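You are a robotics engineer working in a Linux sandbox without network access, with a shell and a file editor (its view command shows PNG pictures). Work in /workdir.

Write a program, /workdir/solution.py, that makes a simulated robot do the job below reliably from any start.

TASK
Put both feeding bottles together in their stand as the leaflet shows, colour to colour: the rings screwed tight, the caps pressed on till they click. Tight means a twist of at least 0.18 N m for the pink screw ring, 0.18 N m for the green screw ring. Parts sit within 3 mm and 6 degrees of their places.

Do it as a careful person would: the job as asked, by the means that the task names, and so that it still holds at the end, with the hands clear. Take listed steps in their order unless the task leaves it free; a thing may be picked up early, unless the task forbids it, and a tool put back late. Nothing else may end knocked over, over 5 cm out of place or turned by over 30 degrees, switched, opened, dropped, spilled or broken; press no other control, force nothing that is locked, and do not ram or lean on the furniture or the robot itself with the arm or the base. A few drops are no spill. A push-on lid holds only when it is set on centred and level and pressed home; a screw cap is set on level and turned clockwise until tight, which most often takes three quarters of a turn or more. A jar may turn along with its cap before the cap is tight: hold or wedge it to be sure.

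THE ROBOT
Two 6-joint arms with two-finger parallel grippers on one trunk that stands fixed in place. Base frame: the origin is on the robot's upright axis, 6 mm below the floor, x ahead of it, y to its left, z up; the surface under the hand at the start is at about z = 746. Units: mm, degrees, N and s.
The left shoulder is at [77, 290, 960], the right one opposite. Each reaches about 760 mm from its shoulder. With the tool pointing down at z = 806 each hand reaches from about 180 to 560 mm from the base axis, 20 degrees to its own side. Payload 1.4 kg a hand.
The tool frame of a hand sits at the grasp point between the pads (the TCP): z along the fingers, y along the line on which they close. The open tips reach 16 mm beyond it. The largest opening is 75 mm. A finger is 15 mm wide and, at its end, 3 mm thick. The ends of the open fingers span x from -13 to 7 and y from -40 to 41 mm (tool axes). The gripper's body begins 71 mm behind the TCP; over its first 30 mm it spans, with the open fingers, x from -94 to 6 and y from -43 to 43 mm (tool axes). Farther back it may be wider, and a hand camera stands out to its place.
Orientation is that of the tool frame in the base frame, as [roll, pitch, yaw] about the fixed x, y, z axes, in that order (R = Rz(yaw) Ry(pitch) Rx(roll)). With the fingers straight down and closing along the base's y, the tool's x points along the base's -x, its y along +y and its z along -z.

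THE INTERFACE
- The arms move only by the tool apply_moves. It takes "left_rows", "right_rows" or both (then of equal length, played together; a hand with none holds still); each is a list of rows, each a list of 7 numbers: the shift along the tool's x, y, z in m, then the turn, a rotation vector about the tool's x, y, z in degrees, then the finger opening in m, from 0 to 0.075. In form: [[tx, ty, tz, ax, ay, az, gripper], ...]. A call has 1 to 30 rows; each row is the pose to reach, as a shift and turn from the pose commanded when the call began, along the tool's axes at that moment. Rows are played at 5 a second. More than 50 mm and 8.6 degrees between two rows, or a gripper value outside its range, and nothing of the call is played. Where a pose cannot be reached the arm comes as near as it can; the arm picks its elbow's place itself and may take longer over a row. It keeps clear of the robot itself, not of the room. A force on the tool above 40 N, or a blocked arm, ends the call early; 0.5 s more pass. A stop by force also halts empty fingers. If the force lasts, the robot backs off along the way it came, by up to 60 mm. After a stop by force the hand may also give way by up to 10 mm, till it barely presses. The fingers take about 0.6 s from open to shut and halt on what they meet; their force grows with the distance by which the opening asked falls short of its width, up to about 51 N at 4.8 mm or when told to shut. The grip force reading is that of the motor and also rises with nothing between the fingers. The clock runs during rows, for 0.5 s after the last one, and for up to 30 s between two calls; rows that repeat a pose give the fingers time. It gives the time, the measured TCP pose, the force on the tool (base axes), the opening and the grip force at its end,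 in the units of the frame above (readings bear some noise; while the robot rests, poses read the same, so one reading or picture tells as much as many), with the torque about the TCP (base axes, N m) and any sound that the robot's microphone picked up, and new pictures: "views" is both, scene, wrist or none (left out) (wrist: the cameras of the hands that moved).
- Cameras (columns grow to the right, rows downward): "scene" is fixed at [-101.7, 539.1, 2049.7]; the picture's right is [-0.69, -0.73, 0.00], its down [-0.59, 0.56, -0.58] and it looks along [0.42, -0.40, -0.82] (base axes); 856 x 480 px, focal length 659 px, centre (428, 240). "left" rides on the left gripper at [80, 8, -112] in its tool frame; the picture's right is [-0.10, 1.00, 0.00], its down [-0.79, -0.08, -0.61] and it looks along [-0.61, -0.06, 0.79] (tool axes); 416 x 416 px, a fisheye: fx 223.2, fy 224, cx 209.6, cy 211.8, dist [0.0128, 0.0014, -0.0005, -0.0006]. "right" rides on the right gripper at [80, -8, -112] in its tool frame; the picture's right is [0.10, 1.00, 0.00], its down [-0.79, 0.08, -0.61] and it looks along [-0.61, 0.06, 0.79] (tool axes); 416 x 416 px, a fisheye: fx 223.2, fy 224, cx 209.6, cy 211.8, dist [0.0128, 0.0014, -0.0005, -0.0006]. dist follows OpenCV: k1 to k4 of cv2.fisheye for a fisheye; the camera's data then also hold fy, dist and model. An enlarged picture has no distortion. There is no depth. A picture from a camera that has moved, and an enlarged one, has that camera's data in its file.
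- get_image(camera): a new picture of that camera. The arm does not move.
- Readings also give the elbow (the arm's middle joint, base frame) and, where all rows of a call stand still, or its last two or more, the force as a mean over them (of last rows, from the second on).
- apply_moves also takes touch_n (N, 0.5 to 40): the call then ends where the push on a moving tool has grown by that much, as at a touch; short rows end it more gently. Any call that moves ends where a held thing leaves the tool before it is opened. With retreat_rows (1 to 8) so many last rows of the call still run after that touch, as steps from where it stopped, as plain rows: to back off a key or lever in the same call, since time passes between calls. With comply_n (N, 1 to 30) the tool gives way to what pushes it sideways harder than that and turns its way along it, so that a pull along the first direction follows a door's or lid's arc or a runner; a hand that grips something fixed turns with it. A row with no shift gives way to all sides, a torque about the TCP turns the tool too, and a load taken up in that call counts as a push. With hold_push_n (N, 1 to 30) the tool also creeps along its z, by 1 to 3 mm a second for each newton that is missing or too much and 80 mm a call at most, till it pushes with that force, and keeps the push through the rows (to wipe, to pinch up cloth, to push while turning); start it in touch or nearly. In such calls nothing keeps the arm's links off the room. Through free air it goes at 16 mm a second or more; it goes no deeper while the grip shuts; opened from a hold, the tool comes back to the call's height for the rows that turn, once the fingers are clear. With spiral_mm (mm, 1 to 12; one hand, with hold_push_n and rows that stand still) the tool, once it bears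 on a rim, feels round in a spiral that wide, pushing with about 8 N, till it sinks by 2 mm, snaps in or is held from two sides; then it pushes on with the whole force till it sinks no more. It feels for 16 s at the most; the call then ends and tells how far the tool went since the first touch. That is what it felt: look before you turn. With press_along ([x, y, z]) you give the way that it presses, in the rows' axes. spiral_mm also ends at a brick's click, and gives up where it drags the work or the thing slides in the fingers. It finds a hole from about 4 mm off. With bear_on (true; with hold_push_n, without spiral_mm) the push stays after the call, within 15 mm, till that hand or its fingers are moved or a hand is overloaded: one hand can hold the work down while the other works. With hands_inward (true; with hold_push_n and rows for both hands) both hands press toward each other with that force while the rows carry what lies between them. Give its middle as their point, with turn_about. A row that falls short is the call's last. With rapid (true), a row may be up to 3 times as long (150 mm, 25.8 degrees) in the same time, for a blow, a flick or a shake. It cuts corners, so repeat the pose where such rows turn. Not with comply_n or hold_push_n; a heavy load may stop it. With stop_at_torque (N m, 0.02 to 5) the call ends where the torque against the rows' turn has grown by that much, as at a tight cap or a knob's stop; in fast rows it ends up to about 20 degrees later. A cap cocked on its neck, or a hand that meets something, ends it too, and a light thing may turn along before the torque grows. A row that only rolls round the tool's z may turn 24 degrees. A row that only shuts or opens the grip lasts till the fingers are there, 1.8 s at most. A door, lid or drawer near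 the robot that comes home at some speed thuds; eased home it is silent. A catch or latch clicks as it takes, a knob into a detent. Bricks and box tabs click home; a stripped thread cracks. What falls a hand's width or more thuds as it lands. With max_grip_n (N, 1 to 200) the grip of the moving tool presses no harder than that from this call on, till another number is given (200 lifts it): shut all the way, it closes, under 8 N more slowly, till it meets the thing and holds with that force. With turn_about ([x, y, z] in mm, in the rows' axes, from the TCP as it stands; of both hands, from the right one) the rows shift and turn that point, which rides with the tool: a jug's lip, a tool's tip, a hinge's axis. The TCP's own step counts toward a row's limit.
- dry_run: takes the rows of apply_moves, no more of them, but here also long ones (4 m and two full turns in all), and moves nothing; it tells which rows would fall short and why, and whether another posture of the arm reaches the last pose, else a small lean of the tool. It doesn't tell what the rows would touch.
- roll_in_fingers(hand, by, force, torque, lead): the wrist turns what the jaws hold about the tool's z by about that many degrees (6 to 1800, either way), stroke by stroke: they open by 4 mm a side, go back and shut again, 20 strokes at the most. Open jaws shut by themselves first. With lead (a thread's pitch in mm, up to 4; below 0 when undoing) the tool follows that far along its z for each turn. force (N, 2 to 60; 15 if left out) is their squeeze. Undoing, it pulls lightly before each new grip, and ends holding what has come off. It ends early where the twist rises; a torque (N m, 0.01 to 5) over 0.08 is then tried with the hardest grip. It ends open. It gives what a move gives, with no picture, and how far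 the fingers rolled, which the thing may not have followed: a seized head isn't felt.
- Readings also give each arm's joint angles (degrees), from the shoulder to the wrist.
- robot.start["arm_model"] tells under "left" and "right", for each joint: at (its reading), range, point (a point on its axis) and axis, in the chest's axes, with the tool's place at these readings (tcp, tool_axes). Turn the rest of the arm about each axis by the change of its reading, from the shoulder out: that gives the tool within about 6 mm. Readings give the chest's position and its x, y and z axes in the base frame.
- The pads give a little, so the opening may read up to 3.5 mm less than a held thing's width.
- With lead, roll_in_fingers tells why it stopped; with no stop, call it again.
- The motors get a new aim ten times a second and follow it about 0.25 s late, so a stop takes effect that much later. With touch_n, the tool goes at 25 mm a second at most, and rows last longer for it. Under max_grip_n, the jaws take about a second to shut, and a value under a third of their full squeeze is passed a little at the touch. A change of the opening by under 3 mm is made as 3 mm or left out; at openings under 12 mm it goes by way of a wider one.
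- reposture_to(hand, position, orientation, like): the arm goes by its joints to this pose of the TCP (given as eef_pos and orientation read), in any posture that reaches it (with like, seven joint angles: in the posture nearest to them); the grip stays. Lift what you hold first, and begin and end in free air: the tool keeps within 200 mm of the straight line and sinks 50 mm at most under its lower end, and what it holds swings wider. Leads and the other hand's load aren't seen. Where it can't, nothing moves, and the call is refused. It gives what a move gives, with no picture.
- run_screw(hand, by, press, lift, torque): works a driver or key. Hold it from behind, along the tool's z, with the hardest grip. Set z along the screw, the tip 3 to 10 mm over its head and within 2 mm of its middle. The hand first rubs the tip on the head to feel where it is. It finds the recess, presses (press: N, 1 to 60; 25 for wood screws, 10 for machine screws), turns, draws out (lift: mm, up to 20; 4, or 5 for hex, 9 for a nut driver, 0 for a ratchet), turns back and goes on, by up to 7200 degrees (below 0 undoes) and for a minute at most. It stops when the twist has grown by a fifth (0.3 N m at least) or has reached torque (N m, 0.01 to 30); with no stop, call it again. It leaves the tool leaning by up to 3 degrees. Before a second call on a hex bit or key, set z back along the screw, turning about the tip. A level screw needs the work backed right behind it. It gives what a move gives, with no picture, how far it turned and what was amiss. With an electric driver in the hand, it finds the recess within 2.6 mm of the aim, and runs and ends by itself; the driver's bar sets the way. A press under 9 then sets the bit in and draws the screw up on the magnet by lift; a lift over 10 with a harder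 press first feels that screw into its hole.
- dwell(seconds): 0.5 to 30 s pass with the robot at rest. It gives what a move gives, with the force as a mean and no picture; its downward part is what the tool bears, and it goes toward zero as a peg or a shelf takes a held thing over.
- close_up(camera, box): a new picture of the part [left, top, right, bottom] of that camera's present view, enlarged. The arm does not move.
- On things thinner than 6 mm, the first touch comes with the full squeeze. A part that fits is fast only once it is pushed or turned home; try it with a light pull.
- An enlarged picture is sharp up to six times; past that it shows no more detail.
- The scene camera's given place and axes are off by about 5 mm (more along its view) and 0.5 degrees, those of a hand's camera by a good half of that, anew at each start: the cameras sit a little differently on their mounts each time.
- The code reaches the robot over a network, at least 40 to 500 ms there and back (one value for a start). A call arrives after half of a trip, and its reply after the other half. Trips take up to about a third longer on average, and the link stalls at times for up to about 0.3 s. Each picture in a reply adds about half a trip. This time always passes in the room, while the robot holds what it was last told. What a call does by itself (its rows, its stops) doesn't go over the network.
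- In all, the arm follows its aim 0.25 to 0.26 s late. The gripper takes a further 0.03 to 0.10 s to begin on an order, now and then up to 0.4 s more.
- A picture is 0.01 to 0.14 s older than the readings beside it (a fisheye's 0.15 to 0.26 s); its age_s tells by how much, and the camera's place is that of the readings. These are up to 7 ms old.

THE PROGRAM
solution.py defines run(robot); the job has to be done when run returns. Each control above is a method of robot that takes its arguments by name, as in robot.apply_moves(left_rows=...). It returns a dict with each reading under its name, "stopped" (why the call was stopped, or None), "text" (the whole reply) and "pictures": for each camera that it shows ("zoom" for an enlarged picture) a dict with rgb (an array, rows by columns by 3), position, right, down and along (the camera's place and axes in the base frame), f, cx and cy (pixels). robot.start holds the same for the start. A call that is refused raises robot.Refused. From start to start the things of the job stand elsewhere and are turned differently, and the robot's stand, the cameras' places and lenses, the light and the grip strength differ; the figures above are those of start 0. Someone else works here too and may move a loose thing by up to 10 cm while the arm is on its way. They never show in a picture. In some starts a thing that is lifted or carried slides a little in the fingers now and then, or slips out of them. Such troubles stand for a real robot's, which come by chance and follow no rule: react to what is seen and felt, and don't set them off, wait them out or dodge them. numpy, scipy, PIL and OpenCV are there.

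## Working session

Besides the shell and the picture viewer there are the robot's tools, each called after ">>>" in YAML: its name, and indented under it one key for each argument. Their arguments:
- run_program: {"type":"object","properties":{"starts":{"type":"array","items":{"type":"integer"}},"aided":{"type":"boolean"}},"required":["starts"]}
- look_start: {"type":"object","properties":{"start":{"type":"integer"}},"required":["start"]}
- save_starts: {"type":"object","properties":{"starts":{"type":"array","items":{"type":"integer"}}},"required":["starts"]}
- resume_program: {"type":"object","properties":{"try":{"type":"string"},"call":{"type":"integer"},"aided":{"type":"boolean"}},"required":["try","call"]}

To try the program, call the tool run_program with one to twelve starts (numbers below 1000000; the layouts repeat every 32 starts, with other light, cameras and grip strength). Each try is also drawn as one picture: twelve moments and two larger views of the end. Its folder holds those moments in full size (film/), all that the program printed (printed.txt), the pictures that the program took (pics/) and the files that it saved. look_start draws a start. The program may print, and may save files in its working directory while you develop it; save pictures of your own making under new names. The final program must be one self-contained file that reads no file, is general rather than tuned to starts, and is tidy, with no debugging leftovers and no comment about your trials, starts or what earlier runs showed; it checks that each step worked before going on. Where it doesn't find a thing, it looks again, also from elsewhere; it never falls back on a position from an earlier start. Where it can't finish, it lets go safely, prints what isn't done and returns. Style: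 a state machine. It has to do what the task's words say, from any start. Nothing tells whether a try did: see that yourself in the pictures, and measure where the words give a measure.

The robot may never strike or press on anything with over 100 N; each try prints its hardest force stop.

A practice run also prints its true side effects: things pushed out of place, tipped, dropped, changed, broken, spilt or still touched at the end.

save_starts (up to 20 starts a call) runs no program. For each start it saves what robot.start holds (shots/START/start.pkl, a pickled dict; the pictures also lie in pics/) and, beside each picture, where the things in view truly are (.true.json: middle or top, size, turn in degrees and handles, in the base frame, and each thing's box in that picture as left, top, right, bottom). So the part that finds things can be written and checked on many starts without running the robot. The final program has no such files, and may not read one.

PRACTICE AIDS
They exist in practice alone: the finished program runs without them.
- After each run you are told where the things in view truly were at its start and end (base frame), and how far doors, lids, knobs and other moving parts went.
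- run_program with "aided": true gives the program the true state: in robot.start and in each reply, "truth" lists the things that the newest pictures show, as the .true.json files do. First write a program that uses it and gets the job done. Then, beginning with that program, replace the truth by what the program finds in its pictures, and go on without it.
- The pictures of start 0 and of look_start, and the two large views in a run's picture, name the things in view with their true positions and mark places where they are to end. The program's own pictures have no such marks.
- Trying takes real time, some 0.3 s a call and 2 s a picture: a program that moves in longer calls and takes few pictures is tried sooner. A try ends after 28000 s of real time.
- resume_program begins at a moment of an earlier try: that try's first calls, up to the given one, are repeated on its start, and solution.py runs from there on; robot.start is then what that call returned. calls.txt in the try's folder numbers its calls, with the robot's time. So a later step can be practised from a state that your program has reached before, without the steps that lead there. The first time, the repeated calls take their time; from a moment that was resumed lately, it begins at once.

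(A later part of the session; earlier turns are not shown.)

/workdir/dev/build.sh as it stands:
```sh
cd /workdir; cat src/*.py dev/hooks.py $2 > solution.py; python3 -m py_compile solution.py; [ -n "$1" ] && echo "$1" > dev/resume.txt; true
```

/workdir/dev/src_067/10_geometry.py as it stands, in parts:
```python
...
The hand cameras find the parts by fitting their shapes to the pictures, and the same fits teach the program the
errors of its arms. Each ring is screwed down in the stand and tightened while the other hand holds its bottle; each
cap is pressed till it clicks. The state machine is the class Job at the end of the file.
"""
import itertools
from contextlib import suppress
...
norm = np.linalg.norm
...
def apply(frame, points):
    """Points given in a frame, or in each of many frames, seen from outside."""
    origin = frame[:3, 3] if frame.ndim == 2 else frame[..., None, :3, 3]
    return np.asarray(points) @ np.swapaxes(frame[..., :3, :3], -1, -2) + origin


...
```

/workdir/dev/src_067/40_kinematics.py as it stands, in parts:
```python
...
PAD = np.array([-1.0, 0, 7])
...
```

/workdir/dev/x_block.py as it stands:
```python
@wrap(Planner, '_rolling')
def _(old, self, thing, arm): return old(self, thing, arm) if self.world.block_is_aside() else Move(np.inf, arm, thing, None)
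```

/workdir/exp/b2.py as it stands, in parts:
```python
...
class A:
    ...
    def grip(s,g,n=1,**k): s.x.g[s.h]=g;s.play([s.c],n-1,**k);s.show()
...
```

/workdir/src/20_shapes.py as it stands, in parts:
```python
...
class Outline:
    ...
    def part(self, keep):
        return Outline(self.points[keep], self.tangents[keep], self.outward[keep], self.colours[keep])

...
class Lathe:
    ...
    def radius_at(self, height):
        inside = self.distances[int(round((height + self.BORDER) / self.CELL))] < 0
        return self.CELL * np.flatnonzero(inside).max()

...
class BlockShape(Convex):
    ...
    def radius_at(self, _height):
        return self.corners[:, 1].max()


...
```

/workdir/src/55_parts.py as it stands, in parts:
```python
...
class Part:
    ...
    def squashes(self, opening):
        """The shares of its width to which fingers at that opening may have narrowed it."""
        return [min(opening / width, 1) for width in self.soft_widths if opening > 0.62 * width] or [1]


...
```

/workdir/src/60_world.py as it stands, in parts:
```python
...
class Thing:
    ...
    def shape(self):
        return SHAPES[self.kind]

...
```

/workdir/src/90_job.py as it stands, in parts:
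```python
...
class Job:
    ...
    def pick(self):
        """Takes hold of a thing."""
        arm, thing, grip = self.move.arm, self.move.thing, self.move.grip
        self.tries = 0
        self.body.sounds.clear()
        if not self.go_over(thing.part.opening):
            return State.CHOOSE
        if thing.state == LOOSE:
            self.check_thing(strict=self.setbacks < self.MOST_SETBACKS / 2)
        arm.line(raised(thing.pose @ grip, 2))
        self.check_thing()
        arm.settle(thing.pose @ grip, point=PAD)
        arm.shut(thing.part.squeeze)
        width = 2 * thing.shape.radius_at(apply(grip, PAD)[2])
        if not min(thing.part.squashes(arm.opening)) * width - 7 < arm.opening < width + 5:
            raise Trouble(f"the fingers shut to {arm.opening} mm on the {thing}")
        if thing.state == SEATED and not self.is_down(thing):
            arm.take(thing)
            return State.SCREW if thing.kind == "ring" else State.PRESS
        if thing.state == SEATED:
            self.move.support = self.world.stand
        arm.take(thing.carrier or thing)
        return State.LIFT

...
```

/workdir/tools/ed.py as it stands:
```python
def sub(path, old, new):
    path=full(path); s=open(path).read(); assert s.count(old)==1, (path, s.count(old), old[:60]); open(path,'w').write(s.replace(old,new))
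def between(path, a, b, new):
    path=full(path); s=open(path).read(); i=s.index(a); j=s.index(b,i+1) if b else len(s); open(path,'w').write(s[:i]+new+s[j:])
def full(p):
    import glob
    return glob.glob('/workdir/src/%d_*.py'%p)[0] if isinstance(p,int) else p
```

```bash
cd /workdir && cat src/80_planner.py
```

```text
# ---------------------------------------------------------------- planning

RISE, CLEAR = 60, 45
SPIN_STEP = 10
SPINS = spin(Z, np.arange(0, 360, SPIN_STEP))


def grips_at(height, angles):
    """Tool poses in a part's frame: the pads on its axis at that height, the fingers at these angles to the axis."""
    return shift(height * Z) @ spin(Y, 180 - np.asarray(angles)) @ shift(-PAD)


FOOT_GRIP = grips_at(16, 90) @ shift(19 * Z)


def runs_of(good):
    """For each spin, how far the tool can go on clockwise through good ones."""
    later = np.stack([np.roll(good, count, axis=-1) for count in range(len(SPINS))])
    return SPIN_STEP * (np.cumprod(later, axis=0).sum(axis=0) - 1)


def for_strokes(costs):
    """The costs of spins as the beginnings of screwing strokes."""
    runs = runs_of(costs < costs.min(axis=-1, keepdims=True) + 5)
    return np.where(runs > 0, 0.8 * costs.min(axis=-1, keepdims=True) + 0.2 * costs + 600 / np.maximum(runs, 1), np.inf)


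@dataclass
class Move:
    """An arm takes a thing with a grip (the tool's pose in its frame), for a support or for a rest on the table."""
    cost: float
    arm: Arm
    thing: Thing
    grip: np.ndarray
    support: Thing = None
    rest: np.ndarray = None
    drags: np.ndarray = None  # how the shut hand goes on from its grip, where it only rolls or shoves the thing


class Planner:
    """Chooses grips, places and ways that the arms can reach with room to spare."""
    LIMIT_MARGINS = np.array([3, 3, 4, 4, 4, 4])
    LIMIT_SCALES = np.array([8, 8, 12, 8, 8, 8])
    LEAST_GAP, TRAVEL_GAP = 3, 28
    REGRIP_COST, CLEARING_COST, DAZZLE_COST = 5, 10, 20
    TIPPED = 104  # the tilt from which a thing that stood on its head falls on its side
    FARTHEST = 680  # how far ahead a thing may be shoved
    BLOCK_RANGE = 250  # from how far the block can be in the way of a hand
    SIGHT_LINE = np.linspace((76, 0, -92), (58, 0, -40), 3)

    def __init__(self, world):
        self.world = world
        self.random = np.random.default_rng(0)
        self.spots = np.zeros((0, 3))
        self.daring = 0

    @property
    def handicaps(self):
        """For each arm, what it costs on top to do fine work by its camera."""
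        return np.array([[self.DAZZLE_COST * arm.dazzled] for arm in self.world.arms])

    def note_table(self):
        """The table surely reaches between the things on it. The nearest of them may be close to its edge."""
        seen = [thing.pose[:2, 3] for thing in self.world.things
                if thing.state == LOOSE and thing is not self.world.leaflet]
        if len(seen) > 2 and not len(self.spots):
            sides = np.vstack([ConvexHull(seen).equations, (-1, 0, np.min(seen, axis=0)[0] + 50)])
            grid = np.mgrid[150:800:20, -700:700:20, 1:2].reshape(3, -1).T
            self.spots = grid[(grid @ sides.T).max(axis=1) < 0] * [1, 1, 0]

    def strain(self, arm, tools, opening, away, ignored=(), laden=False, least=LEAST_GAP):
        """The cost of coming straight to each tool pose from that far away; infinite where it can't be done."""
        costs = np.full(tools.shape[:-2], np.inf)
        usable = tools[..., 2, 2] < 0.3
        tools, away = tools[usable], np.broadcast_to(away, usable.shape + (3,))[usable]
        angles = arm.angles_for(shift(np.array([0, 0.25, 0.6, 1])[:, None, None] * away) @ tools)
        leeway = arm.leeway(angles).min(axis=0) - self.LIMIT_MARGINS
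        reached = leeway.min(axis=1) > 0
        usable[usable] = reached
        if reached.any():
            gaps = self.world.gaps(arm, angles[:, reached].reshape(-1, 6), opening, ignored, laden)
            gaps = gaps.reshape(len(angles), reached.sum(), -1).min(axis=0) - least
            tilts = np.degrees(np.arccos(np.minimum(-tools[reached, 2, 2], 1)))
            sight = self.world.room(apply(tools[reached], self.SIGHT_LINE), ignored).min(axis=1)
            total = (4 * np.exp(-leeway[reached] / self.LIMIT_SCALES).sum(axis=1) + 8 * np.exp(-gaps / 4).sum(axis=1)
                     + 3 * np.exp(-np.maximum(sight, 0) / 8) + ((tilts - 15) / 35) ** 2)
            costs[usable] = np.where(gaps.min(axis=1) > 0, total, np.inf)
        return costs

    def _options(self, thing, frame, grips, away, ignored):
        """For each arm, grip and spin about its axis, the cost of handling a thing at a pose."""
        tools = frame @ SPINS @ grips[:, None]
        uneven = tools[..., 2, 1] ** 2 / (0.01 if abs(frame[2, 2]) < 0.5 else 0.1)
        costs = np.full((len(self.world.arms), *uneven.shape), np.inf)
        for cost, arm in zip(costs, self.world.arms):
            cost[uneven < 15] = self.strain(arm, tools[uneven < 15], thing.part.opening, away,
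                                            [*ignored, *self.world.arms])
        return costs + uneven

    def _grips(self, thing):
        """The ways to hold a thing in which nothing but the pads touches it, and their costs."""
        grips, costs = [], []
        for rank, height in enumerate(thing.part.holds):
            tools = grips_at(height, np.arange(-175, 180, 10) if thing.pose[2, 2] < 0.9 else np.arange(-40, 75, 5))
            balls = hand_balls(1, 2 * thing.shape.radius_at(height))
            gaps = np.min([member.shape.distance(apply(inverse(member.pose) @ thing.pose @ tools, balls[:, :3]))
                           - balls[:, 3] for member in thing.family], axis=0)
            free = (gaps[:, :ON_FINGERS].min(axis=1) > -2.5) & (gaps[:, ON_FINGERS:].min(axis=1) > 4)
            end_on = norm(apply(tools, CAMERA_BALLS[:1, :3])[:, 0, :2], axis=1) < 55
            grips, costs = [*grips, *tools[free]], [*costs, *(3 * rank + 8 * end_on[free])]
        return np.array(grips), np.array(costs)

    def _steady_tilts(self, thing):
        """The tilts at which a thing is best put down, so that it keeps still."""
        tilts = [tilt for tilt in thing.shape.rests if tilt < 180]
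        if abs(thing.pose[2, 2]) > 0.9:
            return tilts[:1] if thing.pose[2, 2] > 0 else [self.TIPPED]
        return tilts

    def _rests(self, thing, tilts):
        """Some free poses on the table for a thing, at these tilts."""
        if not len(self.spots):
            return np.zeros((0, 4, 4))
        spots = self.random.choice(self.spots, 1500) + self.world.table.height * Z
        poses = np.array([resting(thing.shape, tilt, 0) for tilt in tilts])
        frames = shift(spots) @ spin(Z, self.random.uniform(0, 360, len(spots))) @ self.random.choice(poses, len(spots))
        room = self.world.room(apply(frames, thing.shape.skin), thing.family).min(axis=1)
        return frames[room > 26][:40 if tilts == [0] else 150]

    def _takes(self, thing, grips):
        """For each arm and grip, the best tool pose in the thing's frame for taking it where it is, and its cost.

        Where that is hard, more spins are tried, and a thin stem is taken askew: the fingers turn it as they shut.
        """
        pads = shift(apply(grips, PAD[None])[:, 0])
        thin = np.array([thing.shape.radius_at(height) < 8 for height in pads[:, 2, 3]])
        best = np.full((len(self.world.arms), len(grips)), np.inf)
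        takes, phase, skews = np.broadcast_to(grips, best.shape + (4, 4)), 0, np.zeros(len(grips))
        for _ in range(30):
            varied = spin(Z, phase) @ pads @ spin(X, skews) @ np.linalg.inv(pads) @ grips
            costs = (self._options(thing, thing.pose, varied, self.way_up(thing), self.world.foreseen)
                     + (skews[:, None] / 25) ** 2)
            takes = np.where((costs.min(axis=2) < best)[..., None, None], SPINS[costs.argmin(axis=2)] @ varied, takes)
            best = np.minimum(best, costs.min(axis=2))
            if best.min() < 6:
                break
            phase, skews = self.random.uniform(0, SPIN_STEP), thin * self.random.uniform(-55, 55)
        return takes, best + self.daring * self.random.random(best.shape)

    def transfer(self, thing, support, direct=True, may_clear=True):
        """The first move on the cheapest way of a thing to its support, which may lead by rests on the table."""
        grips, grip_costs = self._grips(thing)
        takes, start = self._takes(thing, grips)
        if may_clear and (clearing := self._clearing(thing, start.min())):
            return clearing
        if np.isinf(start).all():
            means = [self._shoving, self._rolling] if abs(thing.pose[2, 2]) < 0.5 else [self._shoving]
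            return min((plan(thing, arm) for plan in means for arm in self.world.arms), key=lambda move: move.cost)
        end = self._options(thing, thing.seat_on(support), grips, max(RISE, thing.part.hover) * Z, thing.family)
        end = (for_strokes(end) if thing.kind == "ring" else end).min(axis=2) + grip_costs + self.handicaps
        end[:, apply(grips, PAD[None])[:, 0, 2] < thing.part.guide] = np.inf
        onward, rests = end[None], []
        if not direct or (start + end).min() > start.min() + end.min() + self.REGRIP_COST:
            rests = self._rests(thing, self._steady_tilts(thing))
            stops = np.reshape([self._options(thing, rest, grips, RISE * Z, thing.family).min(axis=2)
                                for rest in rests], (-1, *end.shape))
            for _ in range(3):
                values = (stops + onward.min(axis=0)).min(axis=(1, 2), keepdims=True) + self.REGRIP_COST
                onward = np.concatenate([end[None], stops + grip_costs + values])
        totals = start + onward
        totals[0] += 0 if direct else np.inf
        stop, arm, grip = np.unravel_index(np.argmin(totals), totals.shape)
        place = (None, rests[stop - 1]) if stop else (support, None)
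        return Move(totals.min(), self.world.arms[arm], thing, takes[arm, grip], *place)

    def _take_cost(self, thing, ignored):
        return self._options(thing, thing.pose, self._grips(thing)[0], self.way_up(thing), ignored).min()

    def _bottles_in_place(self):
        return [Thing(bottle.kind, bottle.colour, bottle.seat_on(self.world.stand)) for bottle in self.world.bottles]

    def _clearing(self, thing, cost):
        """A move that puts aside a loose part that makes a thing so costly to take, or None."""
        world = self.world
        for other in world.parts[len(world.bottles):]:
            near = other is not thing and other.state == LOOSE and norm(other.middle - thing.middle) < 150
            if (near and cost > self.CLEARING_COST
                    and cost > self.CLEARING_COST + self._take_cost(thing, [other, *world.foreseen])
                    and cost > self.REGRIP_COST + self._take_cost(other, world.foreseen)):
                bottle = self._bottles_in_place()[other.colour == "green"]
                move = self.transfer(other, bottle, direct=False, may_clear=False)
                if move.cost < np.inf:
                    return move
        return None

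    def _shoves(self, thing):
        """Level shifts that give a thing more room and leave it within reach, and their costs."""
        shoves = self.random.uniform(30, 70, (120, 1)) * spin(Z, np.arange(0, 360, 3))[:, :3, 0]
        passed = apply(thing.pose, thing.shape.skin) + np.linspace(0, shoves, 6)[:, :, None]
        room, ends = self.world.room(passed, thing.family).min(axis=2), (thing.middle + shoves) * [1, 1, 0]
        useful = ((room.min(axis=0) > room[0] - 1) & (np.minimum(room[-1], 60) > room[0] + 5)
                  & (ends[:, 0] < self.FARTHEST))
        costs = (40 * np.exp(-room[-1] / 30) + 30 * np.exp((ends[:, 0] - self.FARTHEST) / 100)
                 + cdist(ends, self.spots).min(axis=1) / 10)
        return shoves[useful], costs[useful]

    def _shoving(self, thing, arm):
        """The move in which the tips of the shut fingers push a thing out of a tight spot."""
        (shoves, costs), skin, count = self._shoves(thing), apply(thing.pose, thing.shape.skin), 8000
        if not len(shoves):
            return Move(np.inf, arm, thing, None)
        chosen = self.random.integers(len(shoves), size=count)
        ways = unit(shoves[chosen])
        run_ups = ways * (((thing.middle - skin) @ ways.T).max(axis=0)[:, None] + 14)
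        swings, tilts, rolls = self.random.uniform((0, 5, 0), (360, 65, 360), (count, 3)).T
        tools = (shift(np.r_[thing.middle[:2], skin[:, 2].min() + 9] - run_ups)
                 @ spin(Z, swings) @ spin(Y, 180 - tilts) @ spin(Z, rolls) @ shift(-FINGERTIP * Z))
        drags, ignored = run_ups + shoves[chosen], [*self.world.arms, *self.world.foreseen]
        costs = (costs[chosen] + self.strain(arm, tools, 0, self.way_up(thing), ignored)
                 + self.strain(arm, tools, 0, drags, [thing, *ignored])
                 + self.strain(arm, shift(drags) @ tools, 0, self.way_up(thing), [thing, *ignored]))
        best = np.argmin(costs)
        return Move(costs[best], arm, thing, inverse(thing.pose) @ tools[best], drags=drags[[best]])

    def _rolling(self, thing, arm):
        """The move that lays the flat of the shut fingers on a lying thing and rolls its head toward the arm."""
        def on_flat(across, back):
            return np.c_[across, sides * (5 - back / 4), FINGERTIP - back]

        def is_flat(across, back, margin):
            return (margin - back < across) & (across < 4 - margin) & (back > 4 + margin)

        height, axis, count = thing.part.holds[0], thing.pose[:3, 2] * [1, 1, 0], 24000
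        top = apply(thing.pose, height * Z) + thing.shape.radius_at(height) * Z
        outward = top - arm.shoulder[:3, 3]
        way = unit(-np.cross(axis, Z) * np.sign(np.cross(axis, Z) @ outward) - 0.2 * axis)
        tilts, swings, across, back, lengths = self.random.uniform((62, -45, -45, 4, 6), (74, 45, 4, 45, 35),
                                                                   (count, 5)).T
        sides = self.random.choice((1, -1), count)
        frames = shift(top) @ spin(Z, heading(outward) + swings) @ spin(Y, 180 - tilts) @ spin(Z, 90 * sides)
        slides = lengths[:, None] * (way @ frames[:, :3, :3])
        first, last = (across, back), (across - slides[:, 0], back + slides[:, 2])
        tools = frames @ shift(-on_flat(*first))
        drags = (frames @ shift(-on_flat(*last)) - tools)[:, :3, 3] + np.outer(lengths, way)
        tools, drags, lengths = (values[is_flat(*first, 0) & is_flat(*last, 6)] for values in (tools, drags, lengths))
        run_offs = self.random.choice((20, 6), len(lengths))
        drags = np.array([drags, drags + np.outer(run_offs, way) + 14 * Z])
        ignored = [thing, *self.world.arms, *self.world.foreseen]
        costs = (600 / lengths + (20 - run_offs) * 2
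                 + sum(self.strain(arm, tools, 0, away, ignored) for away in (RISE * Z, *drags)))
        costs += 100 * (self.world.room(apply(thing.pose, thing.shape.skin) + 20 * way, ignored).min() < 0)
        best = np.argmin(costs)
        return Move(costs[best], arm, thing, inverse(thing.pose) @ tools[best], drags=drags[:, best])

    def rescue(self):
        """A move that brings a part out from where the bottles in their stand would shut it off, if there is one."""
        world, bottles = self.world, self._bottles_in_place()
        world.foreseen = bottles + [Thing("teat", "amber", raised(bottle.pose, PARTS["teat"].seat))
                                    for bottle in bottles]
        moves = []
        for thing in world.parts[len(bottles):]:
            if thing.state == LOOSE and not moves:
                now, later = self._take_cost(thing, world.foreseen), self._take_cost(thing, world.bottles)
                if later >= now + self.REGRIP_COST:
                    move = self.transfer(thing, bottles[thing.colour == "green"], direct=False)
                    moves = [move] if move.cost < np.inf else []
        world.foreseen = []
        return moves

    def unblocking(self, thing):
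        """The moves, if any, that take the block well away from a thing which it may shut off."""
        world, block = self.world, self.world.block
        if block.state == LOST or world.block_is_aside() or norm(block.middle - thing.middle) > self.BLOCK_RANGE:
            return []
        spots = self.spots[norm((self.spots - thing.middle)[:, :2], axis=1) > self.BLOCK_RANGE]
        shifts = spots - block.middle * [1, 1, 0]
        room = world.room(apply(block.pose, block.shape.skin) + shifts[:, None], [block]).min(axis=1)
        world.home, free = block.middle, room > 15
        return [self._block_move(shifts[free], 20 * np.exp(-room[free] / 30))] if free.any() else []

    def restoring(self):
        """The move that puts the block back where it stood."""
        misses = np.vstack([0 * Z, circle(18, 0, 8)])
        return self._block_move((self.world.home - self.world.block.middle) * [1, 1, 0] + misses,
                                norm(misses, axis=1) / 4)

    def _block_move(self, shifts, shift_costs):
        """The move that carries the block, unturned, by the best of some shifts. Far out, the hand leans a little."""
        arms, block, leans = self.world.arms, self.world.block, np.arange(-24, 25, 4)
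        stances = np.array([[raised(spin(Z, turned) @ about(block.shape.middle, lean * X), 0.35 * abs(lean))
                             for lean in leans] for turned in (0, 180)])
        frames = shift(np.vstack([0 * Z, shifts]))[:, None, None] @ block.pose @ stances
        moves = []
        for arm, grip, side in itertools.product(arms, grips_at(BLOCK.holds[0], range(-20, 41, 20)), (0, 1)):
            costs = self.strain(arm, frames[:, side] @ grip, WIDE_OPEN, RISE * Z, [block, *arms]) + (leans / 8) ** 2
            takes, puts = costs[0], costs[1:] + shift_costs[:, None]
            moves.append(Move(takes.min() + puts.min(), arm, block, stances[side, takes.argmin()] @ grip,
                              rest=frames[1:, side].reshape(-1, 4, 4)[puts.argmin()]))
        return min(moves, key=lambda move: move.cost + self.daring * self.random.random())

    def regrip(self, rider, to_screw):
        """The move that takes hold of a part on its bottle."""
        grips, grip_costs = self._grips(rider)
        costs = self._options(rider, rider.pose, grips, self.way_up(rider), ())
        costs = ((for_strokes(costs) if to_screw else costs)
                 + (grip_costs + self.handicaps + self.daring * self.random.random(costs.shape[:2]))[..., None])
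        arm, grip, turned = np.unravel_index(np.argmin(costs), costs.shape)
        return Move(costs.min(), self.world.arms[arm], rider, SPINS[turned] @ grips[grip], rider.carrier)

    def placing(self, arm, frames, final):
        """Which of some poses is best for the load of an arm, and the best spin about its axis there."""
        thing, grips, index = arm.load, inverse(arm.hold)[None], self.world.arms.index(arm)
        rise = max(RISE, thing.part.hover) if final else RISE
        costs = np.reshape([self._options(thing, frame, grips, rise * Z, thing.family)[index]
                            for frame in frames], (-1, len(SPINS)))
        if np.isinf(costs).all():
            raise Trouble(f"the {thing} cannot be put down as it is held")
        if final and thing.kind == "ring":
            costs = np.minimum(for_strokes(costs), costs + 99)
        choice, turned = np.unravel_index(np.argmin(costs), costs.shape)
        return frames[choice], SPINS[turned]

    def rest_for(self, arm, height):
        """A pose at that height over the table for the load of an arm, and its spin. If need be, any tilt will do."""
        for tilts in (self._steady_tilts(arm.load), arm.load.shape.rests):
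            with suppress(Trouble):
                return self.placing(arm, raised(self._rests(arm.load, tilts), height), False)
        return self.placing(arm, raised(self._rests(arm.load, range(0, 181, 15)), height + 8), False)

    def stroke(self, arm, frame, step):
        """Sets of joint angles that turn the tool clockwise about the axis of a frame, as far as it goes well."""
        def turned(angles):
            return frame @ spin(Z, -angles) @ inverse(frame) @ arm.tool

        costs = self.strain(arm, turned(np.arange(10, 250, 5)), arm.opening, CLEAR * Z,
                            [*arm.load.family, *self.world.arms])
        reach = 5 + 5 * np.cumprod(costs < costs.min() + 7).sum()
        return arm.angles_for(turned(np.arange(0, reach + 1, step)))

    def meeting(self, arm):
        """A pose for the bottle that an arm holds by its ring, and a grip on its foot for the other arm."""
        holder, count, level = self.world.other(arm), 200, self.world.table.height
        ignored = [*arm.load.family, *self.world.arms]
        frames = (shift(self.random.uniform((300, -220, level + 50), (580, 220, level + 220), (count, 3)))
                  @ spin(X, self.random.uniform(-35, 35, count))
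                  @ spin(Y, self.random.uniform(-25, 25, count)))[:, None] @ SPINS
        tools, clamps = frames @ inverse(arm.hold), frames @ FOOT_GRIP
        turning = self.strain(arm, tools, arm.opening, 0, ignored, laden=True, least=self.TRAVEL_GAP)
        holding = self.strain(holder, clamps, WIDE_OPEN, -RISE * clamps[..., :3, 2], ignored, least=self.TRAVEL_GAP)
        starts = for_strokes(turning)
        totals = starts.min(axis=1) + holding.min(axis=1) + (frames[:, 0, 2, 3] - level) / 150
        for i in np.argsort(totals)[:np.isfinite(totals).sum()]:
            start, side = np.argmin(starts[i]), np.argmin(holding[i])
            centres, radii = arm.balls(arm.angles_for(tools[i, np.isfinite(turning[i])]), arm.opening)
            others, sizes = holder.balls(holder.angles_for(clamps[i, side]), WIDE_OPEN)
            gaps = (norm(centres[:, :, None] - others, axis=3) - sizes).min(axis=(0, 2)) - radii
            if gaps[:ON_FINGERS].min() > 8 and gaps[ON_FINGERS:].min() > 24:
                return frames[i, start], inverse(frames[i, start]) @ clamps[i, side]
        raise Trouble("there is no room for the hands to meet")

    def lookout(self, arm, mount, point):
        """Joint angles, different each time, at which the camera of an arm sees a point beyond the fingers."""
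        angles = self.random.uniform((-80, -15, -45, -80, -40, -100), (80, 60, 30, -12, 40, 100), (400, 6))
        angles = angles[self.world.gaps(arm, angles, WIDE_OPEN).min(axis=1) > self.TRAVEL_GAP]
        tools = arm.base @ tool_frame(angles)
        cameras = tools @ mount
        sights = point - cameras[:, :3, 3]
        scores = (unit(sights) * (cameras @ spin(X, 20))[:, :3, 2]).sum(axis=1) - abs(norm(sights, axis=1) - 300) / 1000
        return angles[np.argmax(scores - 9 * (tools[:, 2, 3] < self.world.table.height + 190))]

    def way_up(self, thing):
        """The straight lift that frees a thing; close to the robot's shelf it slants away from that."""
        height = max(RISE, thing.part.hover) if thing.middle[2] > self.world.table.height + 66 else RISE
        return np.array([np.clip(215 - thing.middle[0], 0, 60), 0, height])

    def route(self, arm, goal):
        """Sets of joint angles by way of which an arm gets to a goal with room to spare."""
        for share in (1, 0.8, 0.6, 0.4):
            path = self._path(arm, goal, share * self.TRAVEL_GAP)
            if path is not None:
                return path
        raise Trouble(f"there is no free way for the {arm.name} arm")

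    def _path(self, arm, goal, gap):
        """The shortest way by random postures that keeps a gap from everything, or None."""
        ends = np.array([arm.angles, goal])

        def room(angles):
            return self.world.gaps(arm, angles, max(arm.opening, arm.gap), laden=bool(arm.load)).min(axis=1)

        def roomy(angles):
            wanted = (at_ends - 3 + 0.12 * cdist(angles * arm.SWEEP, ends * arm.SWEEP)).min(axis=1)
            return room(angles) > np.minimum(wanted, gap)

        at_ends = room(ends)
        shares = np.clip(self.random.uniform(-0.5, 1.5, (300, 1)), 0, 1)
        nodes = (ends[0] + shares * (ends[1] - ends[0])
                 + self.random.normal(size=(300, 6)) * self.random.uniform(1, 6, (300, 1)) ** 2)
        nodes = np.vstack([ends, nodes[roomy(nodes) & (arm.leeway(nodes) > self.LIMIT_MARGINS).all(axis=1)]])
        lengths, clear = cdist(nodes * arm.SWEEP, nodes * arm.SWEEP) + 40, set()
        for _ in range(600):
            before, path = dijkstra(lengths, indices=0, return_predecessors=True)[1], [1]
            while path[0] > 0:
                path.insert(0, before[path[0]])
            if path[0] < 0:
                break
            for leg in sorted(set(itertools.pairwise(path)) - clear):
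                if roomy(np.linspace(nodes[leg[0]], nodes[leg[1]], int(lengths[leg] / 14))).all():
                    clear.add(leg)
                else:
                    lengths[leg] = np.inf
            if clear.issuperset(itertools.pairwise(path)):
                return nodes[path[1:]]
        return None
```

```bash
cd /workdir && cat src/55_parts.py src/60_world.py && grep -n "class BlockShape" -A32 src/20_shapes.py
```

```text
# ---------------------------------------------------------------- how the parts are handled

@dataclass
class Part:
    """How a kind of part is held and put on its support, which is the stand or a bottle (mm and N)."""
    colour: str      # None where it has the colour of its bottle
    seat: float      # height of its underside over that of its support once it is in place
    holds: tuple     # heights on its axis where the pads may take it, the best first
    opening: float   # of the fingers, before and after they hold it
    squeeze: float   # grip force
    hover: float     # height over its seat at which it is clear of its support
    entry: float     # height over its seat at which it would strike its support unless it is lined up well
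    release: float   # height over its seat to which it is lowered
    bears: bool      # whether it then bears on its support, or has still to sink into place
    leeway: tuple    # how far aside, how high and how tilted it may be seen and still count as seated
    guide: float = 0  # height on its axis of what has to enter its support
    soft_widths: tuple = ()  # its widths where it gives way to the fingers

    def squashes(self, opening):
        """The shares of its width to which fingers at that opening may have narrowed it."""
        return [min(opening / width, 1) for width in self.soft_widths if opening > 0.62 * width] or [1]


# In the order of the leaflet.
PARTS = {
    "bottle": Part(None, seat=8, holds=(86, 45), opening=75, squeeze=30,
                   hover=52, entry=29, release=0, bears=True, leeway=(12, 8, 7)),
    "tube": Part("blue", seat=28, holds=(101, 66), opening=64, squeeze=20,
                 hover=116, entry=18, release=8, bears=False, leeway=(4, 3.5, 8), guide=90),
    "teat": Part("amber", seat=132, holds=(16,), opening=58, squeeze=6,
                 hover=38, entry=9, release=3, bears=False, leeway=(3.5, 2.5, 6), soft_widths=(26, 35.5)),
    "ring": Part(None, seat=113.3, holds=(12.5, 16), opening=75, squeeze=30,
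                 hover=74, entry=21.5, release=5.5, bears=True, leeway=(4, 9, 7)),
    "cap": Part(None, seat=130, holds=(19,), opening=75, squeeze=14,
                hover=58, entry=7, release=3, bears=True, leeway=(3.5, 5, 6), soft_widths=(49.5,)),
}
# The draining block is only ever put aside and back.
BLOCK = Part("grey", seat=0, holds=(18,), opening=75, squeeze=30,
             hover=0, entry=0, release=0, bears=True, leeway=(30, 0, 0))


# ---------------------------------------------------------------- what is known of the table

LOST, LOOSE, HELD, SEATED = "lost", "loose", "held", "seated"


@dataclass(eq=False)
class Thing:
    """Something on the table. A part that is seated on a bottle is a rider, and the bottle is its carrier."""
    kind: str
    colour: str
    pose: np.ndarray = None
    state: str = LOST
    carrier: "Thing" = None
    riders: list = field(default_factory=list)
    proud: float = 0.0    # how far it stands over its seat
    turned: float = 0.0   # how far it has been screwed
    fast: bool = False    # screwed tight or clicked on

    def __str__(self):
        return f"{self.colour} {self.kind}"

    @property
    def shape(self):
        return SHAPES[self.kind]

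    @property
    def part(self):
        return BLOCK if self.kind == "block" else PARTS[self.kind]

    @property
    def middle(self):
        return apply(self.pose, self.shape.middle)

    @property
    def family(self):
        return [self, *self.riders]

    @property
    def slopes(self):
        """How it moves with the errors that the belief keeps."""
        owner = self.carrier or self
        return {owner: lever(self.pose[:3, 3] - owner.pose[:3, 3])}

    def comes_next_on(self, bottle):
        return list(PARTS)[len(bottle.family):][:1] == [self.kind] and self.colour in (bottle.colour, self.part.colour)

    def seat_on(self, support):
        hole = StandShape.HOLES[self.colour] if support.kind == "stand" else 0
        return support.pose @ shift(hole + self.part.seat * Z)

    def sits_on(self, support):
        off = inverse(self.seat_on(support)) @ self.pose
        aside, above, tilt = self.part.leeway
        return (norm(apply(off, self.part.holds[0] * Z)[:2]) < aside and -5 < off[2, 3] < above
                and angle_between(off[:3, 2], Z) < tilt)

    def move(self, frame):
        self.pose = frame
        for rider in self.riders:
            rider.pose = rider.seat_on(self) @ shift(rider.proud * Z)

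    def nudge(self, step):
        if self.state == LOOSE:
            self.move(nudged(self.pose, step))

    def mount(self, bottle):
        self.proud = (inverse(self.seat_on(bottle)) @ self.pose)[2, 3]
        self.state, self.carrier = SEATED, bottle
        bottle.riders.append(self)
        bottle.move(bottle.pose)

    def become(self, state):
        if self.carrier:
            self.carrier.riders.remove(self)
        self.state, self.carrier = state, None


@dataclass(eq=False)
class Table:
    height: float = 742.0

    def nudge(self, step):
        self.height += step[0]


class Belief:
    """A Kalman filter over the errors of members that can be nudged: arms, table and things."""

    def __init__(self, doubts):
        ends = np.cumsum([len(doubt) for doubt in doubts.values()])
        self.slots = {member: slice(end - len(doubt), end) for (member, doubt), end in zip(doubts.items(), ends)}
        self.doubt = np.zeros((ends[-1], ends[-1]))
        for member, doubt in doubts.items():
            self.loosen(member, doubt)

    def _spread_out(self, slopes):
        matrix = np.zeros((6, len(self.doubt)))
        for member, part in slopes.items():
            matrix[:, self.slots[member]] = part
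        return matrix

    def doubt_about(self, slopes):
        """The covariance of a step that depends on the members' errors with these slopes."""
        matrix = self._spread_out(slopes)
        return matrix @ self.doubt @ matrix.T

    def loosen(self, member, doubt, kept=1.0):
        """Keeps that share of a member's errors and adds new ones."""
        slot, kept = self.slots[member], np.broadcast_to(kept, len(doubt))
        self.doubt[slot] *= kept[:, None]
        self.doubt[:, slot] *= kept
        self.doubt[slot, slot] += doubt

    def restart(self, thing, slopes, doubt):
        """From now on a thing's error is that of other members, with some of its own."""
        change = np.eye(len(self.doubt))
        change[self.slots[thing]] = self._spread_out(slopes)
        self.doubt = change @ self.doubt @ change.T
        self.loosen(thing, doubt)

    def correct(self, slopes, miss, weight):
        """Takes in a measured step; one that surprises counts for less."""
        matrix, expected = self._spread_out(slopes), self.doubt_about(slopes)
        weight = weight / max(1, surprise_of(miss, weight, expected) / 10) ** 2
        gain = self.doubt @ matrix.T @ np.linalg.solve(np.eye(6) + weight @ expected, weight)
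        self.doubt -= gain @ matrix @ self.doubt
        self.doubt = (self.doubt + self.doubt.T) / 2
        for member, slot in self.slots.items():
            member.nudge(gain[slot] @ miss)


class World:
    """The arms, the table and the things on it."""
    RISE = np.eye(6)[:, 2:3]
    AMPLE = 45.0
    # Fingertips have to go near the table, so their room over it counts so many times.
    FINGERTIP_LICENCE = 5

    def __init__(self, arms):
        self.arms, self.table = arms, Table()
        self.leaflet, self.stand, self.block = Thing("leaflet", "grey"), Thing("stand", "wood"), Thing("block", "grey")
        self.parts = [Thing(kind, part.colour or colour) for kind, part in PARTS.items() for colour in StandShape.HOLES]
        self.things = [self.leaflet, self.stand, self.block, *self.parts]
        self.bottles, self.foreseen = self.parts[:2], []
        self.home = None  # where the block stood, once it is to be put aside
        self.belief = Belief({**{arm: arm.first_doubt() for arm in arms}, self.table: doubt_of(9),
                              **{thing: np.eye(6) for thing in self.things}})

    def other(self, arm):
        return next(other for other in self.arms if other is not arm)

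    def lost(self):
        """The things of the job whose place is not known."""
        needed = [self.stand, *self.parts] + ([self.block] if self.block_is_aside() else [])
        return [thing for thing in needed if thing.state == LOST]

    def block_is_aside(self):
        return self.home is not None and norm(self.block.middle - self.home) > BLOCK.leeway[0]

    def places_for(self, thing):
        """The supports that are ready for a thing."""
        if thing.kind == "bottle":
            return [self.stand] if self.stand.state == LOOSE else []
        return [bottle for bottle in self.bottles if self.stands(bottle) and thing.comes_next_on(bottle)]

    def stands(self, bottle):
        """Whether a bottle is in its hole."""
        return bottle.state == self.stand.state == LOOSE and bottle.sits_on(self.stand)

    def in_a_bottle(self, point):
        return any(bottle.state != LOST and bottle.shape.distance(apply(inverse(bottle.pose), point)) < 0
                   for bottle in self.bottles)

    def note_seated(self):
        for thing, bottle in itertools.product(self.parts, self.bottles):
            if thing.state == bottle.state == LOOSE and thing.comes_next_on(bottle) and thing.sits_on(bottle):
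                thing.mount(bottle)

    def open_steps(self):
        """The kinds of part, with their bottles, that are not done yet, in the order of the leaflet."""
        def done(kind, bottle):
            if kind == "bottle":
                return self.stands(bottle)
            return any(rider.kind == kind and (rider.fast or kind not in ("ring", "cap")) for rider in bottle.riders)

        return [(kind, bottle) for kind in PARTS for bottle in self.bottles if not done(kind, bottle)]

    def floor(self, thing, frame):
        """The height of what a thing at a pose can rest on: the table, or for a bottle the bottom of a hole."""
        in_stand = (thing.kind == "bottle" and self.stand.pose is not None
                    and self.stand.shape.distance(apply(inverse(self.stand.pose), frame[:3, 3] + 10 * Z)) < 0)
        return self.table.height + in_stand * PARTS["bottle"].seat

    def lay(self, thing, frame, tilt):
        """Notes that a thing rests on its floor at that tilt, about at a pose."""
        spot = np.r_[apply(frame, thing.shape.middle)[:2], self.floor(thing, frame)]
        thing.become(LOOSE)
        thing.move(shift(spot) @ resting(thing.shape, tilt, bearing_of(frame, tilt)))
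        thing.turned, thing.fast = 0.0, False
        slack = 0.6 if tilt % 180 or thing is self.leaflet else 0.1
        turning = 20 if tilt % 180 or thing not in self.parts else 0.1
        self.belief.restart(thing, {self.table: self.RISE}, doubt_of(60, 60, 0.2 + slack, slack, slack, turning))

    def put(self, thing, frame):
        """Notes that a thing is about at a pose, whether it rests on its floor or is propped up there."""
        if apply(frame, thing.shape.corners)[:, 2].min() < self.floor(thing, frame) + 5:
            for tilt in thing.shape.rests:
                if abs(angle_between(frame[:3, 2], Z) - tilt) < 4:
                    return self.lay(thing, frame, tilt)
        thing.become(LOOSE)
        thing.move(frame)
        self.belief.restart(thing, {self.table: self.RISE}, doubt_of(8, 8, 8, 0.5, 0.5, 0.1))

    def stir(self, thing):
        """Notes that a thing may have slid or rolled a little."""
        upright = thing in self.parts and thing.pose[2, 2] > 0.9
        self.belief.loosen(thing, doubt_of(2.5, 2.5, 0, 0, 0, 0 if upright else 2))

    def solids(self, ignored=()):
        """Shapes and poses of all that is in the way; a lost thing counts where it was last seen."""
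        return [(SHELF, np.eye(4))] + [(t.shape, t.pose) for t in self.things + self.foreseen
                                       if t.pose is not None and t not in ignored]

    def room(self, points, ignored=()):
        """How far each point is from the nearest solid."""
        return np.min([shape.distance(apply(inverse(frame), points)) for shape, frame in self.solids(ignored)], axis=0)

    def gaps(self, arm, angles, opening, ignored=(), laden=False):
        """The room between an arm and each obstacle (columns), for many sets of joint angles (rows)."""
        centres, radii = arm.balls(angles, opening)
        heights = (centres[..., 2] - radii - self.table.height) * np.where(radii < 4, self.FINGERTIP_LICENCE, 1)
        gaps = [heights.min(axis=1), arm.own_gap(centres, radii)]
        if laden:
            skin = np.vstack([apply(inverse(arm.tool) @ thing.pose, thing.shape.skin) for thing in arm.load.family])
            skin, ignored = apply(arm.base @ tool_frame(angles), skin), [*ignored, *arm.load.family]
            centres, radii = np.concatenate([centres, skin], axis=1), np.r_[radii, np.ones(skin.shape[1])]
            gaps.append(skin[..., 2].min(axis=1) - self.table.height)

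        def gap_to(corners, distance):
            reach = radii[:, None] + self.AMPLE
            rows, columns = np.nonzero(((centres + reach > corners.min(axis=0))
                                        & (centres - reach < corners.max(axis=0))).all(axis=2))
            gap = np.full(len(centres), self.AMPLE)
            if len(rows):
                np.minimum.at(gap, rows, distance(centres[rows, columns]) - radii[columns])
            return gap

        for shape, frame in self.solids(ignored):
            gaps.append(gap_to(apply(frame, shape.corners),
                               lambda points: shape.distance(apply(inverse(frame), points))))
        other = self.other(arm)
        if other not in ignored:
            others, sizes = other.balls(other.angles, other.opening)
            gaps.append(gap_to(np.vstack([others - 60, others + 60]),
                               lambda points: (cdist(points, others) - sizes).min(axis=1) - 5))
        return np.stack(gaps, axis=1)

    def hidden(self, eye, points, ignored=()):
        """Which points the arms or other things hide from the point eye."""
        ways, lengths = unit(eye - points), norm(eye - points, axis=1)
        hidden = np.zeros(len(points), bool)
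        for arm in self.arms:
            centres, radii = arm.balls(arm.angles, arm.opening)
            along = ways @ centres.T - (ways * points).sum(axis=1)[:, None]
            passed = cdist(points, centres, "sqeuclidean") - along ** 2 < (radii + 2) ** 2
            hidden |= (passed & (along > -2) & (along < lengths[:, None] - 25)).any(axis=1)
        steps = np.r_[1.5:40:1.5, 40:700:8]
        for shape, frame in self.solids([*ignored, *(thing for thing in self.things if thing.state == LOST)]):
            near = norm(np.cross(apply(frame, shape.middle) - points, ways), axis=1) < shape.size + 3
            gone = np.minimum(steps, lengths[near, None])
            gaps = shape.distance(apply(inverse(frame), points[near, None] + gone[..., None] * ways[near, None]))
            hidden[near] |= (gaps < np.minimum(0.12 * gone, 3)).any(axis=1)
        return hidden


187:class BlockShape(Convex):
188-    """The draining block: its x axis runs along it."""
189-
190-    def __init__(self):
191-        self.skin = np.array(list(itertools.product(range(-60, 61, 15), (-28, 0, 28), (0, 36))))
192-        super().__init__(list(itertools.product((-60, 60), (-28, 28), (0, 36))))
193-
194-    def radius_at(self, _height):
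195-        return self.corners[:, 1].max()
196-
197-
198-def box(*spans):
199-    return Convex(list(itertools.product(*spans)))
200-
201-
202-# The rests are the tilts of a part's axis at which it can stand or lie on the table.
203-SHAPES = {
204-    "stand": StandShape(),
205-    "leaflet": LeafletShape(),
206-    "block": BlockShape(),
207-    "bottle": Lathe((0, 0, GLASS), (23.5, 0, GLASS), (26, 2.5, GLASS), (26.15, 60, PAINT), (26.15, 92, GLASS),
208-                    (26, 98, GLASS), (23.7, 104, GLASS), (17.5, 111, GLASS), (18, 114, GLASS), (18, 126, GLASS),
209-                    (15.8, 126, HOLLOW), (15.8, 110, HOLLOW), (0, 110), rests=(0, 90, 180)),
210-    "tube": Lathe((0, 0), (3.8, 0), (5, 2), (5, 80), (14.6, 92), (15, 98), (18, 98), (18, 104), (9.5, 104),
211-                  (9.2, 108.7), (7.5, 112), (5.3, 112, HOLLOW), (5.3, 106, HOLLOW), (0, 106), rests=(82.3,)),
212-    "tube's head": Lathe((0, 98), (18, 98), (18, 104), (9.5, 104), (9.2, 108.7), (7.5, 112),
213-                         (5.3, 112, HOLLOW), (5.3, 106, HOLLOW), (0, 106), rests=()),
214-    "teat": Lathe((0, 0), (18, 0), (18, 2.6), (13.7, 2.6), (13.2, 13.5), (12.6, 15.5), (10.5, 20.9), (5.9, 26.7),
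215-                  (5.5, 30.6), (6, 34.9), (4.5, 38.8), (0, 40), rests=(0, 110.4)),
216-    "ring": Lathe((19, 20.5, HOLLOW), (19, 0), (24.4, 0), (24.4, 16.2), (22, 16.2), (22, 21.8), (20.8, 23.5),
217-                  (14, 23.5, HOLLOW), (14, 20.5, HOLLOW), (19, 20.5), rests=(0, 90, 180)),
218-    "cap": Lathe((0, 0), (25, 0), (25, 28.4), (22.6, 40.3), (17.2, 48.9), (0, 50), rests=(0, 90, 101.4, 180)),
219-}
```

```bash
cd /workdir && python3 - <<'E'
import sys; sys.path.insert(0,'tools')
from ed import *
sub(90,'''        width = 2 * thing.shape.radius_at(apply(grip, PAD)[2])
        if not min(thing.part.squashes(arm.opening)) * width - 7 < arm.opening < width + 5:
''','''        width, squareness = 2 * thing.shape.radius_at(apply(grip, PAD)[2]), max(norm(grip[:2, 1]), 0.9)
        if not min(thing.part.squashes(arm.opening)) * width - 7 < arm.opening < width / squareness + 5:
''')
sub(10,'''errors of its arms. Each ring is screwed down in the stand and tightened while the other hand holds its bottle; each
cap is pressed till it clicks. The state machine is the class Job at the end of the file.
''','''errors of its arms. Each ring is screwed down in the stand and tightened while the other hand holds its bottle; each
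cap is pressed till it clicks. A part that the fingers can't get at is first rolled or shoved free, or what shuts it
off is put aside. The state machine is the class Job at the end of the file.
''')
E
bash dev/build.sh '' dev/x_block.py; awk 'length>120' src/*.py
```

```text
(no output)
```

>>> run_program:
  starts: [122]

```text
start 122: the program ran to its end; ended at 373 s after 207 calls; force stops 0; side effects: feed rest was pushed out of place; picture: runs/070_start122/film.png
truly, at the start (base frame, mm): beech bottle stand middle [490.0, 292.0, 762.0], turned 78.0 degrees; pink feeding bottle middle [479.0, -13.0, 807.0], turned 23.0 degrees; blue vent tube middle [600.0, -61.0, 757.0], turned -63.0 degrees; amber teat middle [403.0, -108.0, 764.0], turned -157.0 degrees; green feeding bottle middle [477.0, 83.0, 807.0], turned 112.0 degrees; blue vent tube middle [774.0, 170.0, 757.0], turned 165.0 degrees; amber teat middle [333.0, -60.0, 764.0], turned 16.0 degrees; pink screw ring middle [391.0, 116.0, 756.0], turned -86.0 degrees; pink teat cap middle [464.0, -397.0, 769.0], turned 3.0 degrees; green screw ring middle [576.0, -297.0, 756.0], turned -152.0 degrees; green teat cap middle [388.0, -189.0, 769.0], turned -139.0 degrees; white draining block middle [654.0, 296.0, 762.0], turned -99.0 degrees
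truly, at the end (base frame, mm): beech bottle stand middle [490.0, 293.0, 762.0], turned 78.0 degrees; pink feeding bottle middle [478.0, 242.0, 815.0], turned 100.0 degrees; blue vent tube middle [479.0, 243.0, 836.0], turned 66.0 degrees; amber teat middle [403.0, -108.0, 764.0], turned -157.0 degrees; green feeding bottle middle [501.0, 343.0, 815.0], turned 144.0 degrees; blue vent tube middle [774.0, 170.0, 757.0], turned 165.0 degrees; amber teat middle [333.0, -60.0, 764.0], turned 16.0 degrees; pink screw ring middle [391.0, 116.0, 756.0], turned -86.0 degrees; pink teat cap middle [464.0, -397.0, 769.0], turned 3.0 degrees; green screw ring middle [576.0, -297.0, 756.0], turned -152.0 degrees; green teat cap middle [388.0, -189.0, 769.0], turned -139.0 degrees
133 choose: no way was found to handle the blue tube
168 choose: no way was found to handle the blue tube
171 choose: no way was found to handle the blue tube
174 choose: no way was found to handle the blue tube
177 choose: no way was found to handle the blue tube
180 choose: no way was found to handle the blue tube
183 choose: no way was found to handle the blue tube
187 choose: no way was found to handle the blue tube
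190 choose: no way was found to handle the blue tube
193 choose: no way was found to handle the blue tube
196 choose: no way was found to handle the blue tube
199 choose: no way was found to handle the blue tube
202 choose: no way was found to handle the blue tube
207 Not done: the tube step of the green bottle, the teat step of the pink bottle, the teat step of the green bottle, the ring step of the pink bottle, the ring step of the green bottle, the cap step of the pink bottle, the cap step of the green bottle, putting the block back
```

```bash
cd /workdir && ls runs/070_start122 | head; grep -n "" runs/070_start122/log.txt | awk -F: '{print}' | grep -v " fit " | sed -n '1,400p' | tail -120 | cut -c1-220
```

```text
calls.txt
cases.pkl
film
film.png
log.txt
moves.pkl
pics
printed.txt
solution.py
st
231:171    LOST blue tube
232:171 PRINT choose: no way was found to handle the blue tube
233:171 RECOVER
234:171 CHOOSE
235:171 SEARCH
236:174      cand blue tube 82.3 0.99 0.99 1.00
237:174    FOUND blue tube 82.3
238:174    saw l blue tube 0.99 1.00 s0 [770.8 169.2 756.1] 
239:174 CHOOSE
240:174    LOST blue tube
241:174 PRINT choose: no way was found to handle the blue tube
242:174 RECOVER
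243:174 CHOOSE
244:174 SEARCH
245:176    saw l grey leaflet 0.89 1.00 s0 [ 818.2 -138.1  876.3] 
246:177      cand blue tube 82.3 0.85 0.85 1.00
247:177      cand blue tube 82.3 0.87 0.87 1.00
248:177    FOUND blue tube 82.3
249:177    saw l blue tube 0.87 1.00 s1 [769.6 169.7 755.9] 
250:177 CHOOSE
251:177    LOST blue tube
252:177 PRINT choose: no way was found to handle the blue tube
253:177 RECOVER
254:177 CHOOSE
255:177 SEARCH
256:179    saw l grey leaflet 0.93 1.00 s0 [ 817.9 -138.1  876.5] 
257:180      cand blue tube 82.3 0.99 0.91 1.00
258:180    FOUND blue tube 82.3
259:180    saw l blue tube 0.99 1.00 s0 [770.5 170.4 756.3] 
260:180 CHOOSE
261:180    LOST blue tube
262:180 PRINT choose: no way was found to handle the blue tube
263:180 RECOVER
264:180 CHOOSE
265:180 SEARCH
266:183      cand blue tube 82.3 0.97 0.97 1.00
267:183    FOUND blue tube 82.3
268:183    saw l blue tube 0.97 1.00 s1 [771. 170. 756.] 
269:183 CHOOSE
270:183    LOST blue tube
271:183 PRINT choose: no way was found to handle the blue tube
272:183 RECOVER
273:183 CHOOSE
274:183 SEARCH
275:186    saw l grey leaflet 0.91 0.75 s0 [ 818.1 -138.1  876.5] 
276:187      cand blue tube 82.3 1.00 0.93 1.00
277:187    FOUND blue tube 82.3
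278:187    saw l blue tube 1.00 1.00 s0 [771.3 170.6 756.5] 
279:187 CHOOSE
280:187    LOST blue tube
281:187 PRINT choose: no way was found to handle the blue tube
282:187 RECOVER
283:187 CHOOSE
284:187 SEARCH
285:189    saw l grey leaflet 0.91 0.69 s0 [ 818.1 -138.1  876.5] 
286:190      cand blue tube 82.3 0.88 0.88 1.00
287:190      cand blue tube 82.3 0.87 0.88 1.00
288:190    FOUND blue tube 82.3
289:190    saw l blue tube 0.88 1.00 s0 [771.3 170.1 756. ] 
290:190 CHOOSE
291:190    LOST blue tube
292:190 PRINT choose: no way was found to handle the blue tube
293:190 RECOVER
294:190 CHOOSE
295:190 SEARCH
296:192    saw l grey leaflet 0.88 0.53 s0 [ 818.1 -138.1  876.4] 
297:193      cand blue tube 82.3 0.99 0.99 1.00
298:193    FOUND blue tube 82.3
299:193    saw l blue tube 0.99 1.00 s0 [771.3 169.2 756. ] 
300:193 CHOOSE
301:193    LOST blue tube
302:193 PRINT choose: no way was found to handle the blue tube
303:193 RECOVER
304:193 CHOOSE
305:193 SEARCH
306:196      cand blue tube 82.3 0.99 0.99 1.00
307:196    FOUND blue tube 82.3
308:196    saw l blue tube 0.99 1.00 s0 [771.1 169.6 756.1] 
309:196 CHOOSE
310:196    LOST blue tube
311:196 PRINT choose: no way was found to handle the blue tube
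312:196 RECOVER
313:196 CHOOSE
314:196 SEARCH
315:199      cand blue tube 82.3 0.93 0.83 1.00
316:199    FOUND blue tube 82.3
317:199    saw l blue tube 0.93 1.00 s1 [769.6 170.6 756.2] 
318:199 CHOOSE
319:199    LOST blue tube
320:199 PRINT choose: no way was found to handle the blue tube
321:199 RECOVER
322:199 CHOOSE
323:199 SEARCH
324:201    saw l grey leaflet 1.00 0.41 s0 [ 818.  -138.   876.6] 
325:202      cand blue tube 82.3 1.00 1.00 1.00
326:202    FOUND blue tube 82.3
327:202    saw l blue tube 1.00 1.00 s0 [772.1 169.4 756.2] 
328:202 CHOOSE
329:202    LOST blue tube
330:202 PRINT choose: no way was found to handle the blue tube
331:202 RECOVER
332:202 FINISH
333:207 PRINT Not done: the tube step of the green bottle, the teat step of the pink bottle, the teat step of the green bottle, the ring step of the pink bottle, the ring step of the green bottle, the cap step of the pin
334:207 left [ 0.22  0.33  0.36  0.44 -1.11 -1.61  0.    0.04  0.03  0.45  0.75  0.   -0.09  3.8  -0.66  0.17 -0.19 -0.12 -0.66  0.2   0.06  0.47 -1.03  0.  ]
335:207 right [-0.22  0.26 -0.63 -2.37  0.69 -2.38  0.    0.06  0.12  0.4   1.08  0.   -3.97  1.86  1.45 -0.11 -0.19 -0.   -0.53 -0.18  0.32 -0.15 -0.76  0.  ]
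336:207 table 744.1
337:207   grey leaflet loose [ 818.1 -138.   876.6] 
338:207   wood stand loose [488.6 292.2 762.1] 
339:207   grey block loose [531.9  58.6 762.1] 
340:207   pink bottle loose [477.1 242.1 815.1] 
341:207   green bottle loose [499.8 342.7 815.2] 
342:207   blue tube seated [477.1 242.1 837.5] 
343:207   blue tube lost [772.1 169.4 756.2] 
344:207   amber teat loose [ 400.6 -109.1  764.2] 
345:207   amber teat loose [331.3 -61.7 764.3] 
346:207   pink ring loose [389.5 115.1 756.1] 
347:207   green ring loose [ 573.7 -298.2  755.9] 
348:207   pink cap loose [ 461.8 -398.6  769.1] 
349:207   green cap loose [ 385.7 -190.3  769. ] 
350:207 cpu 48.565587614
```

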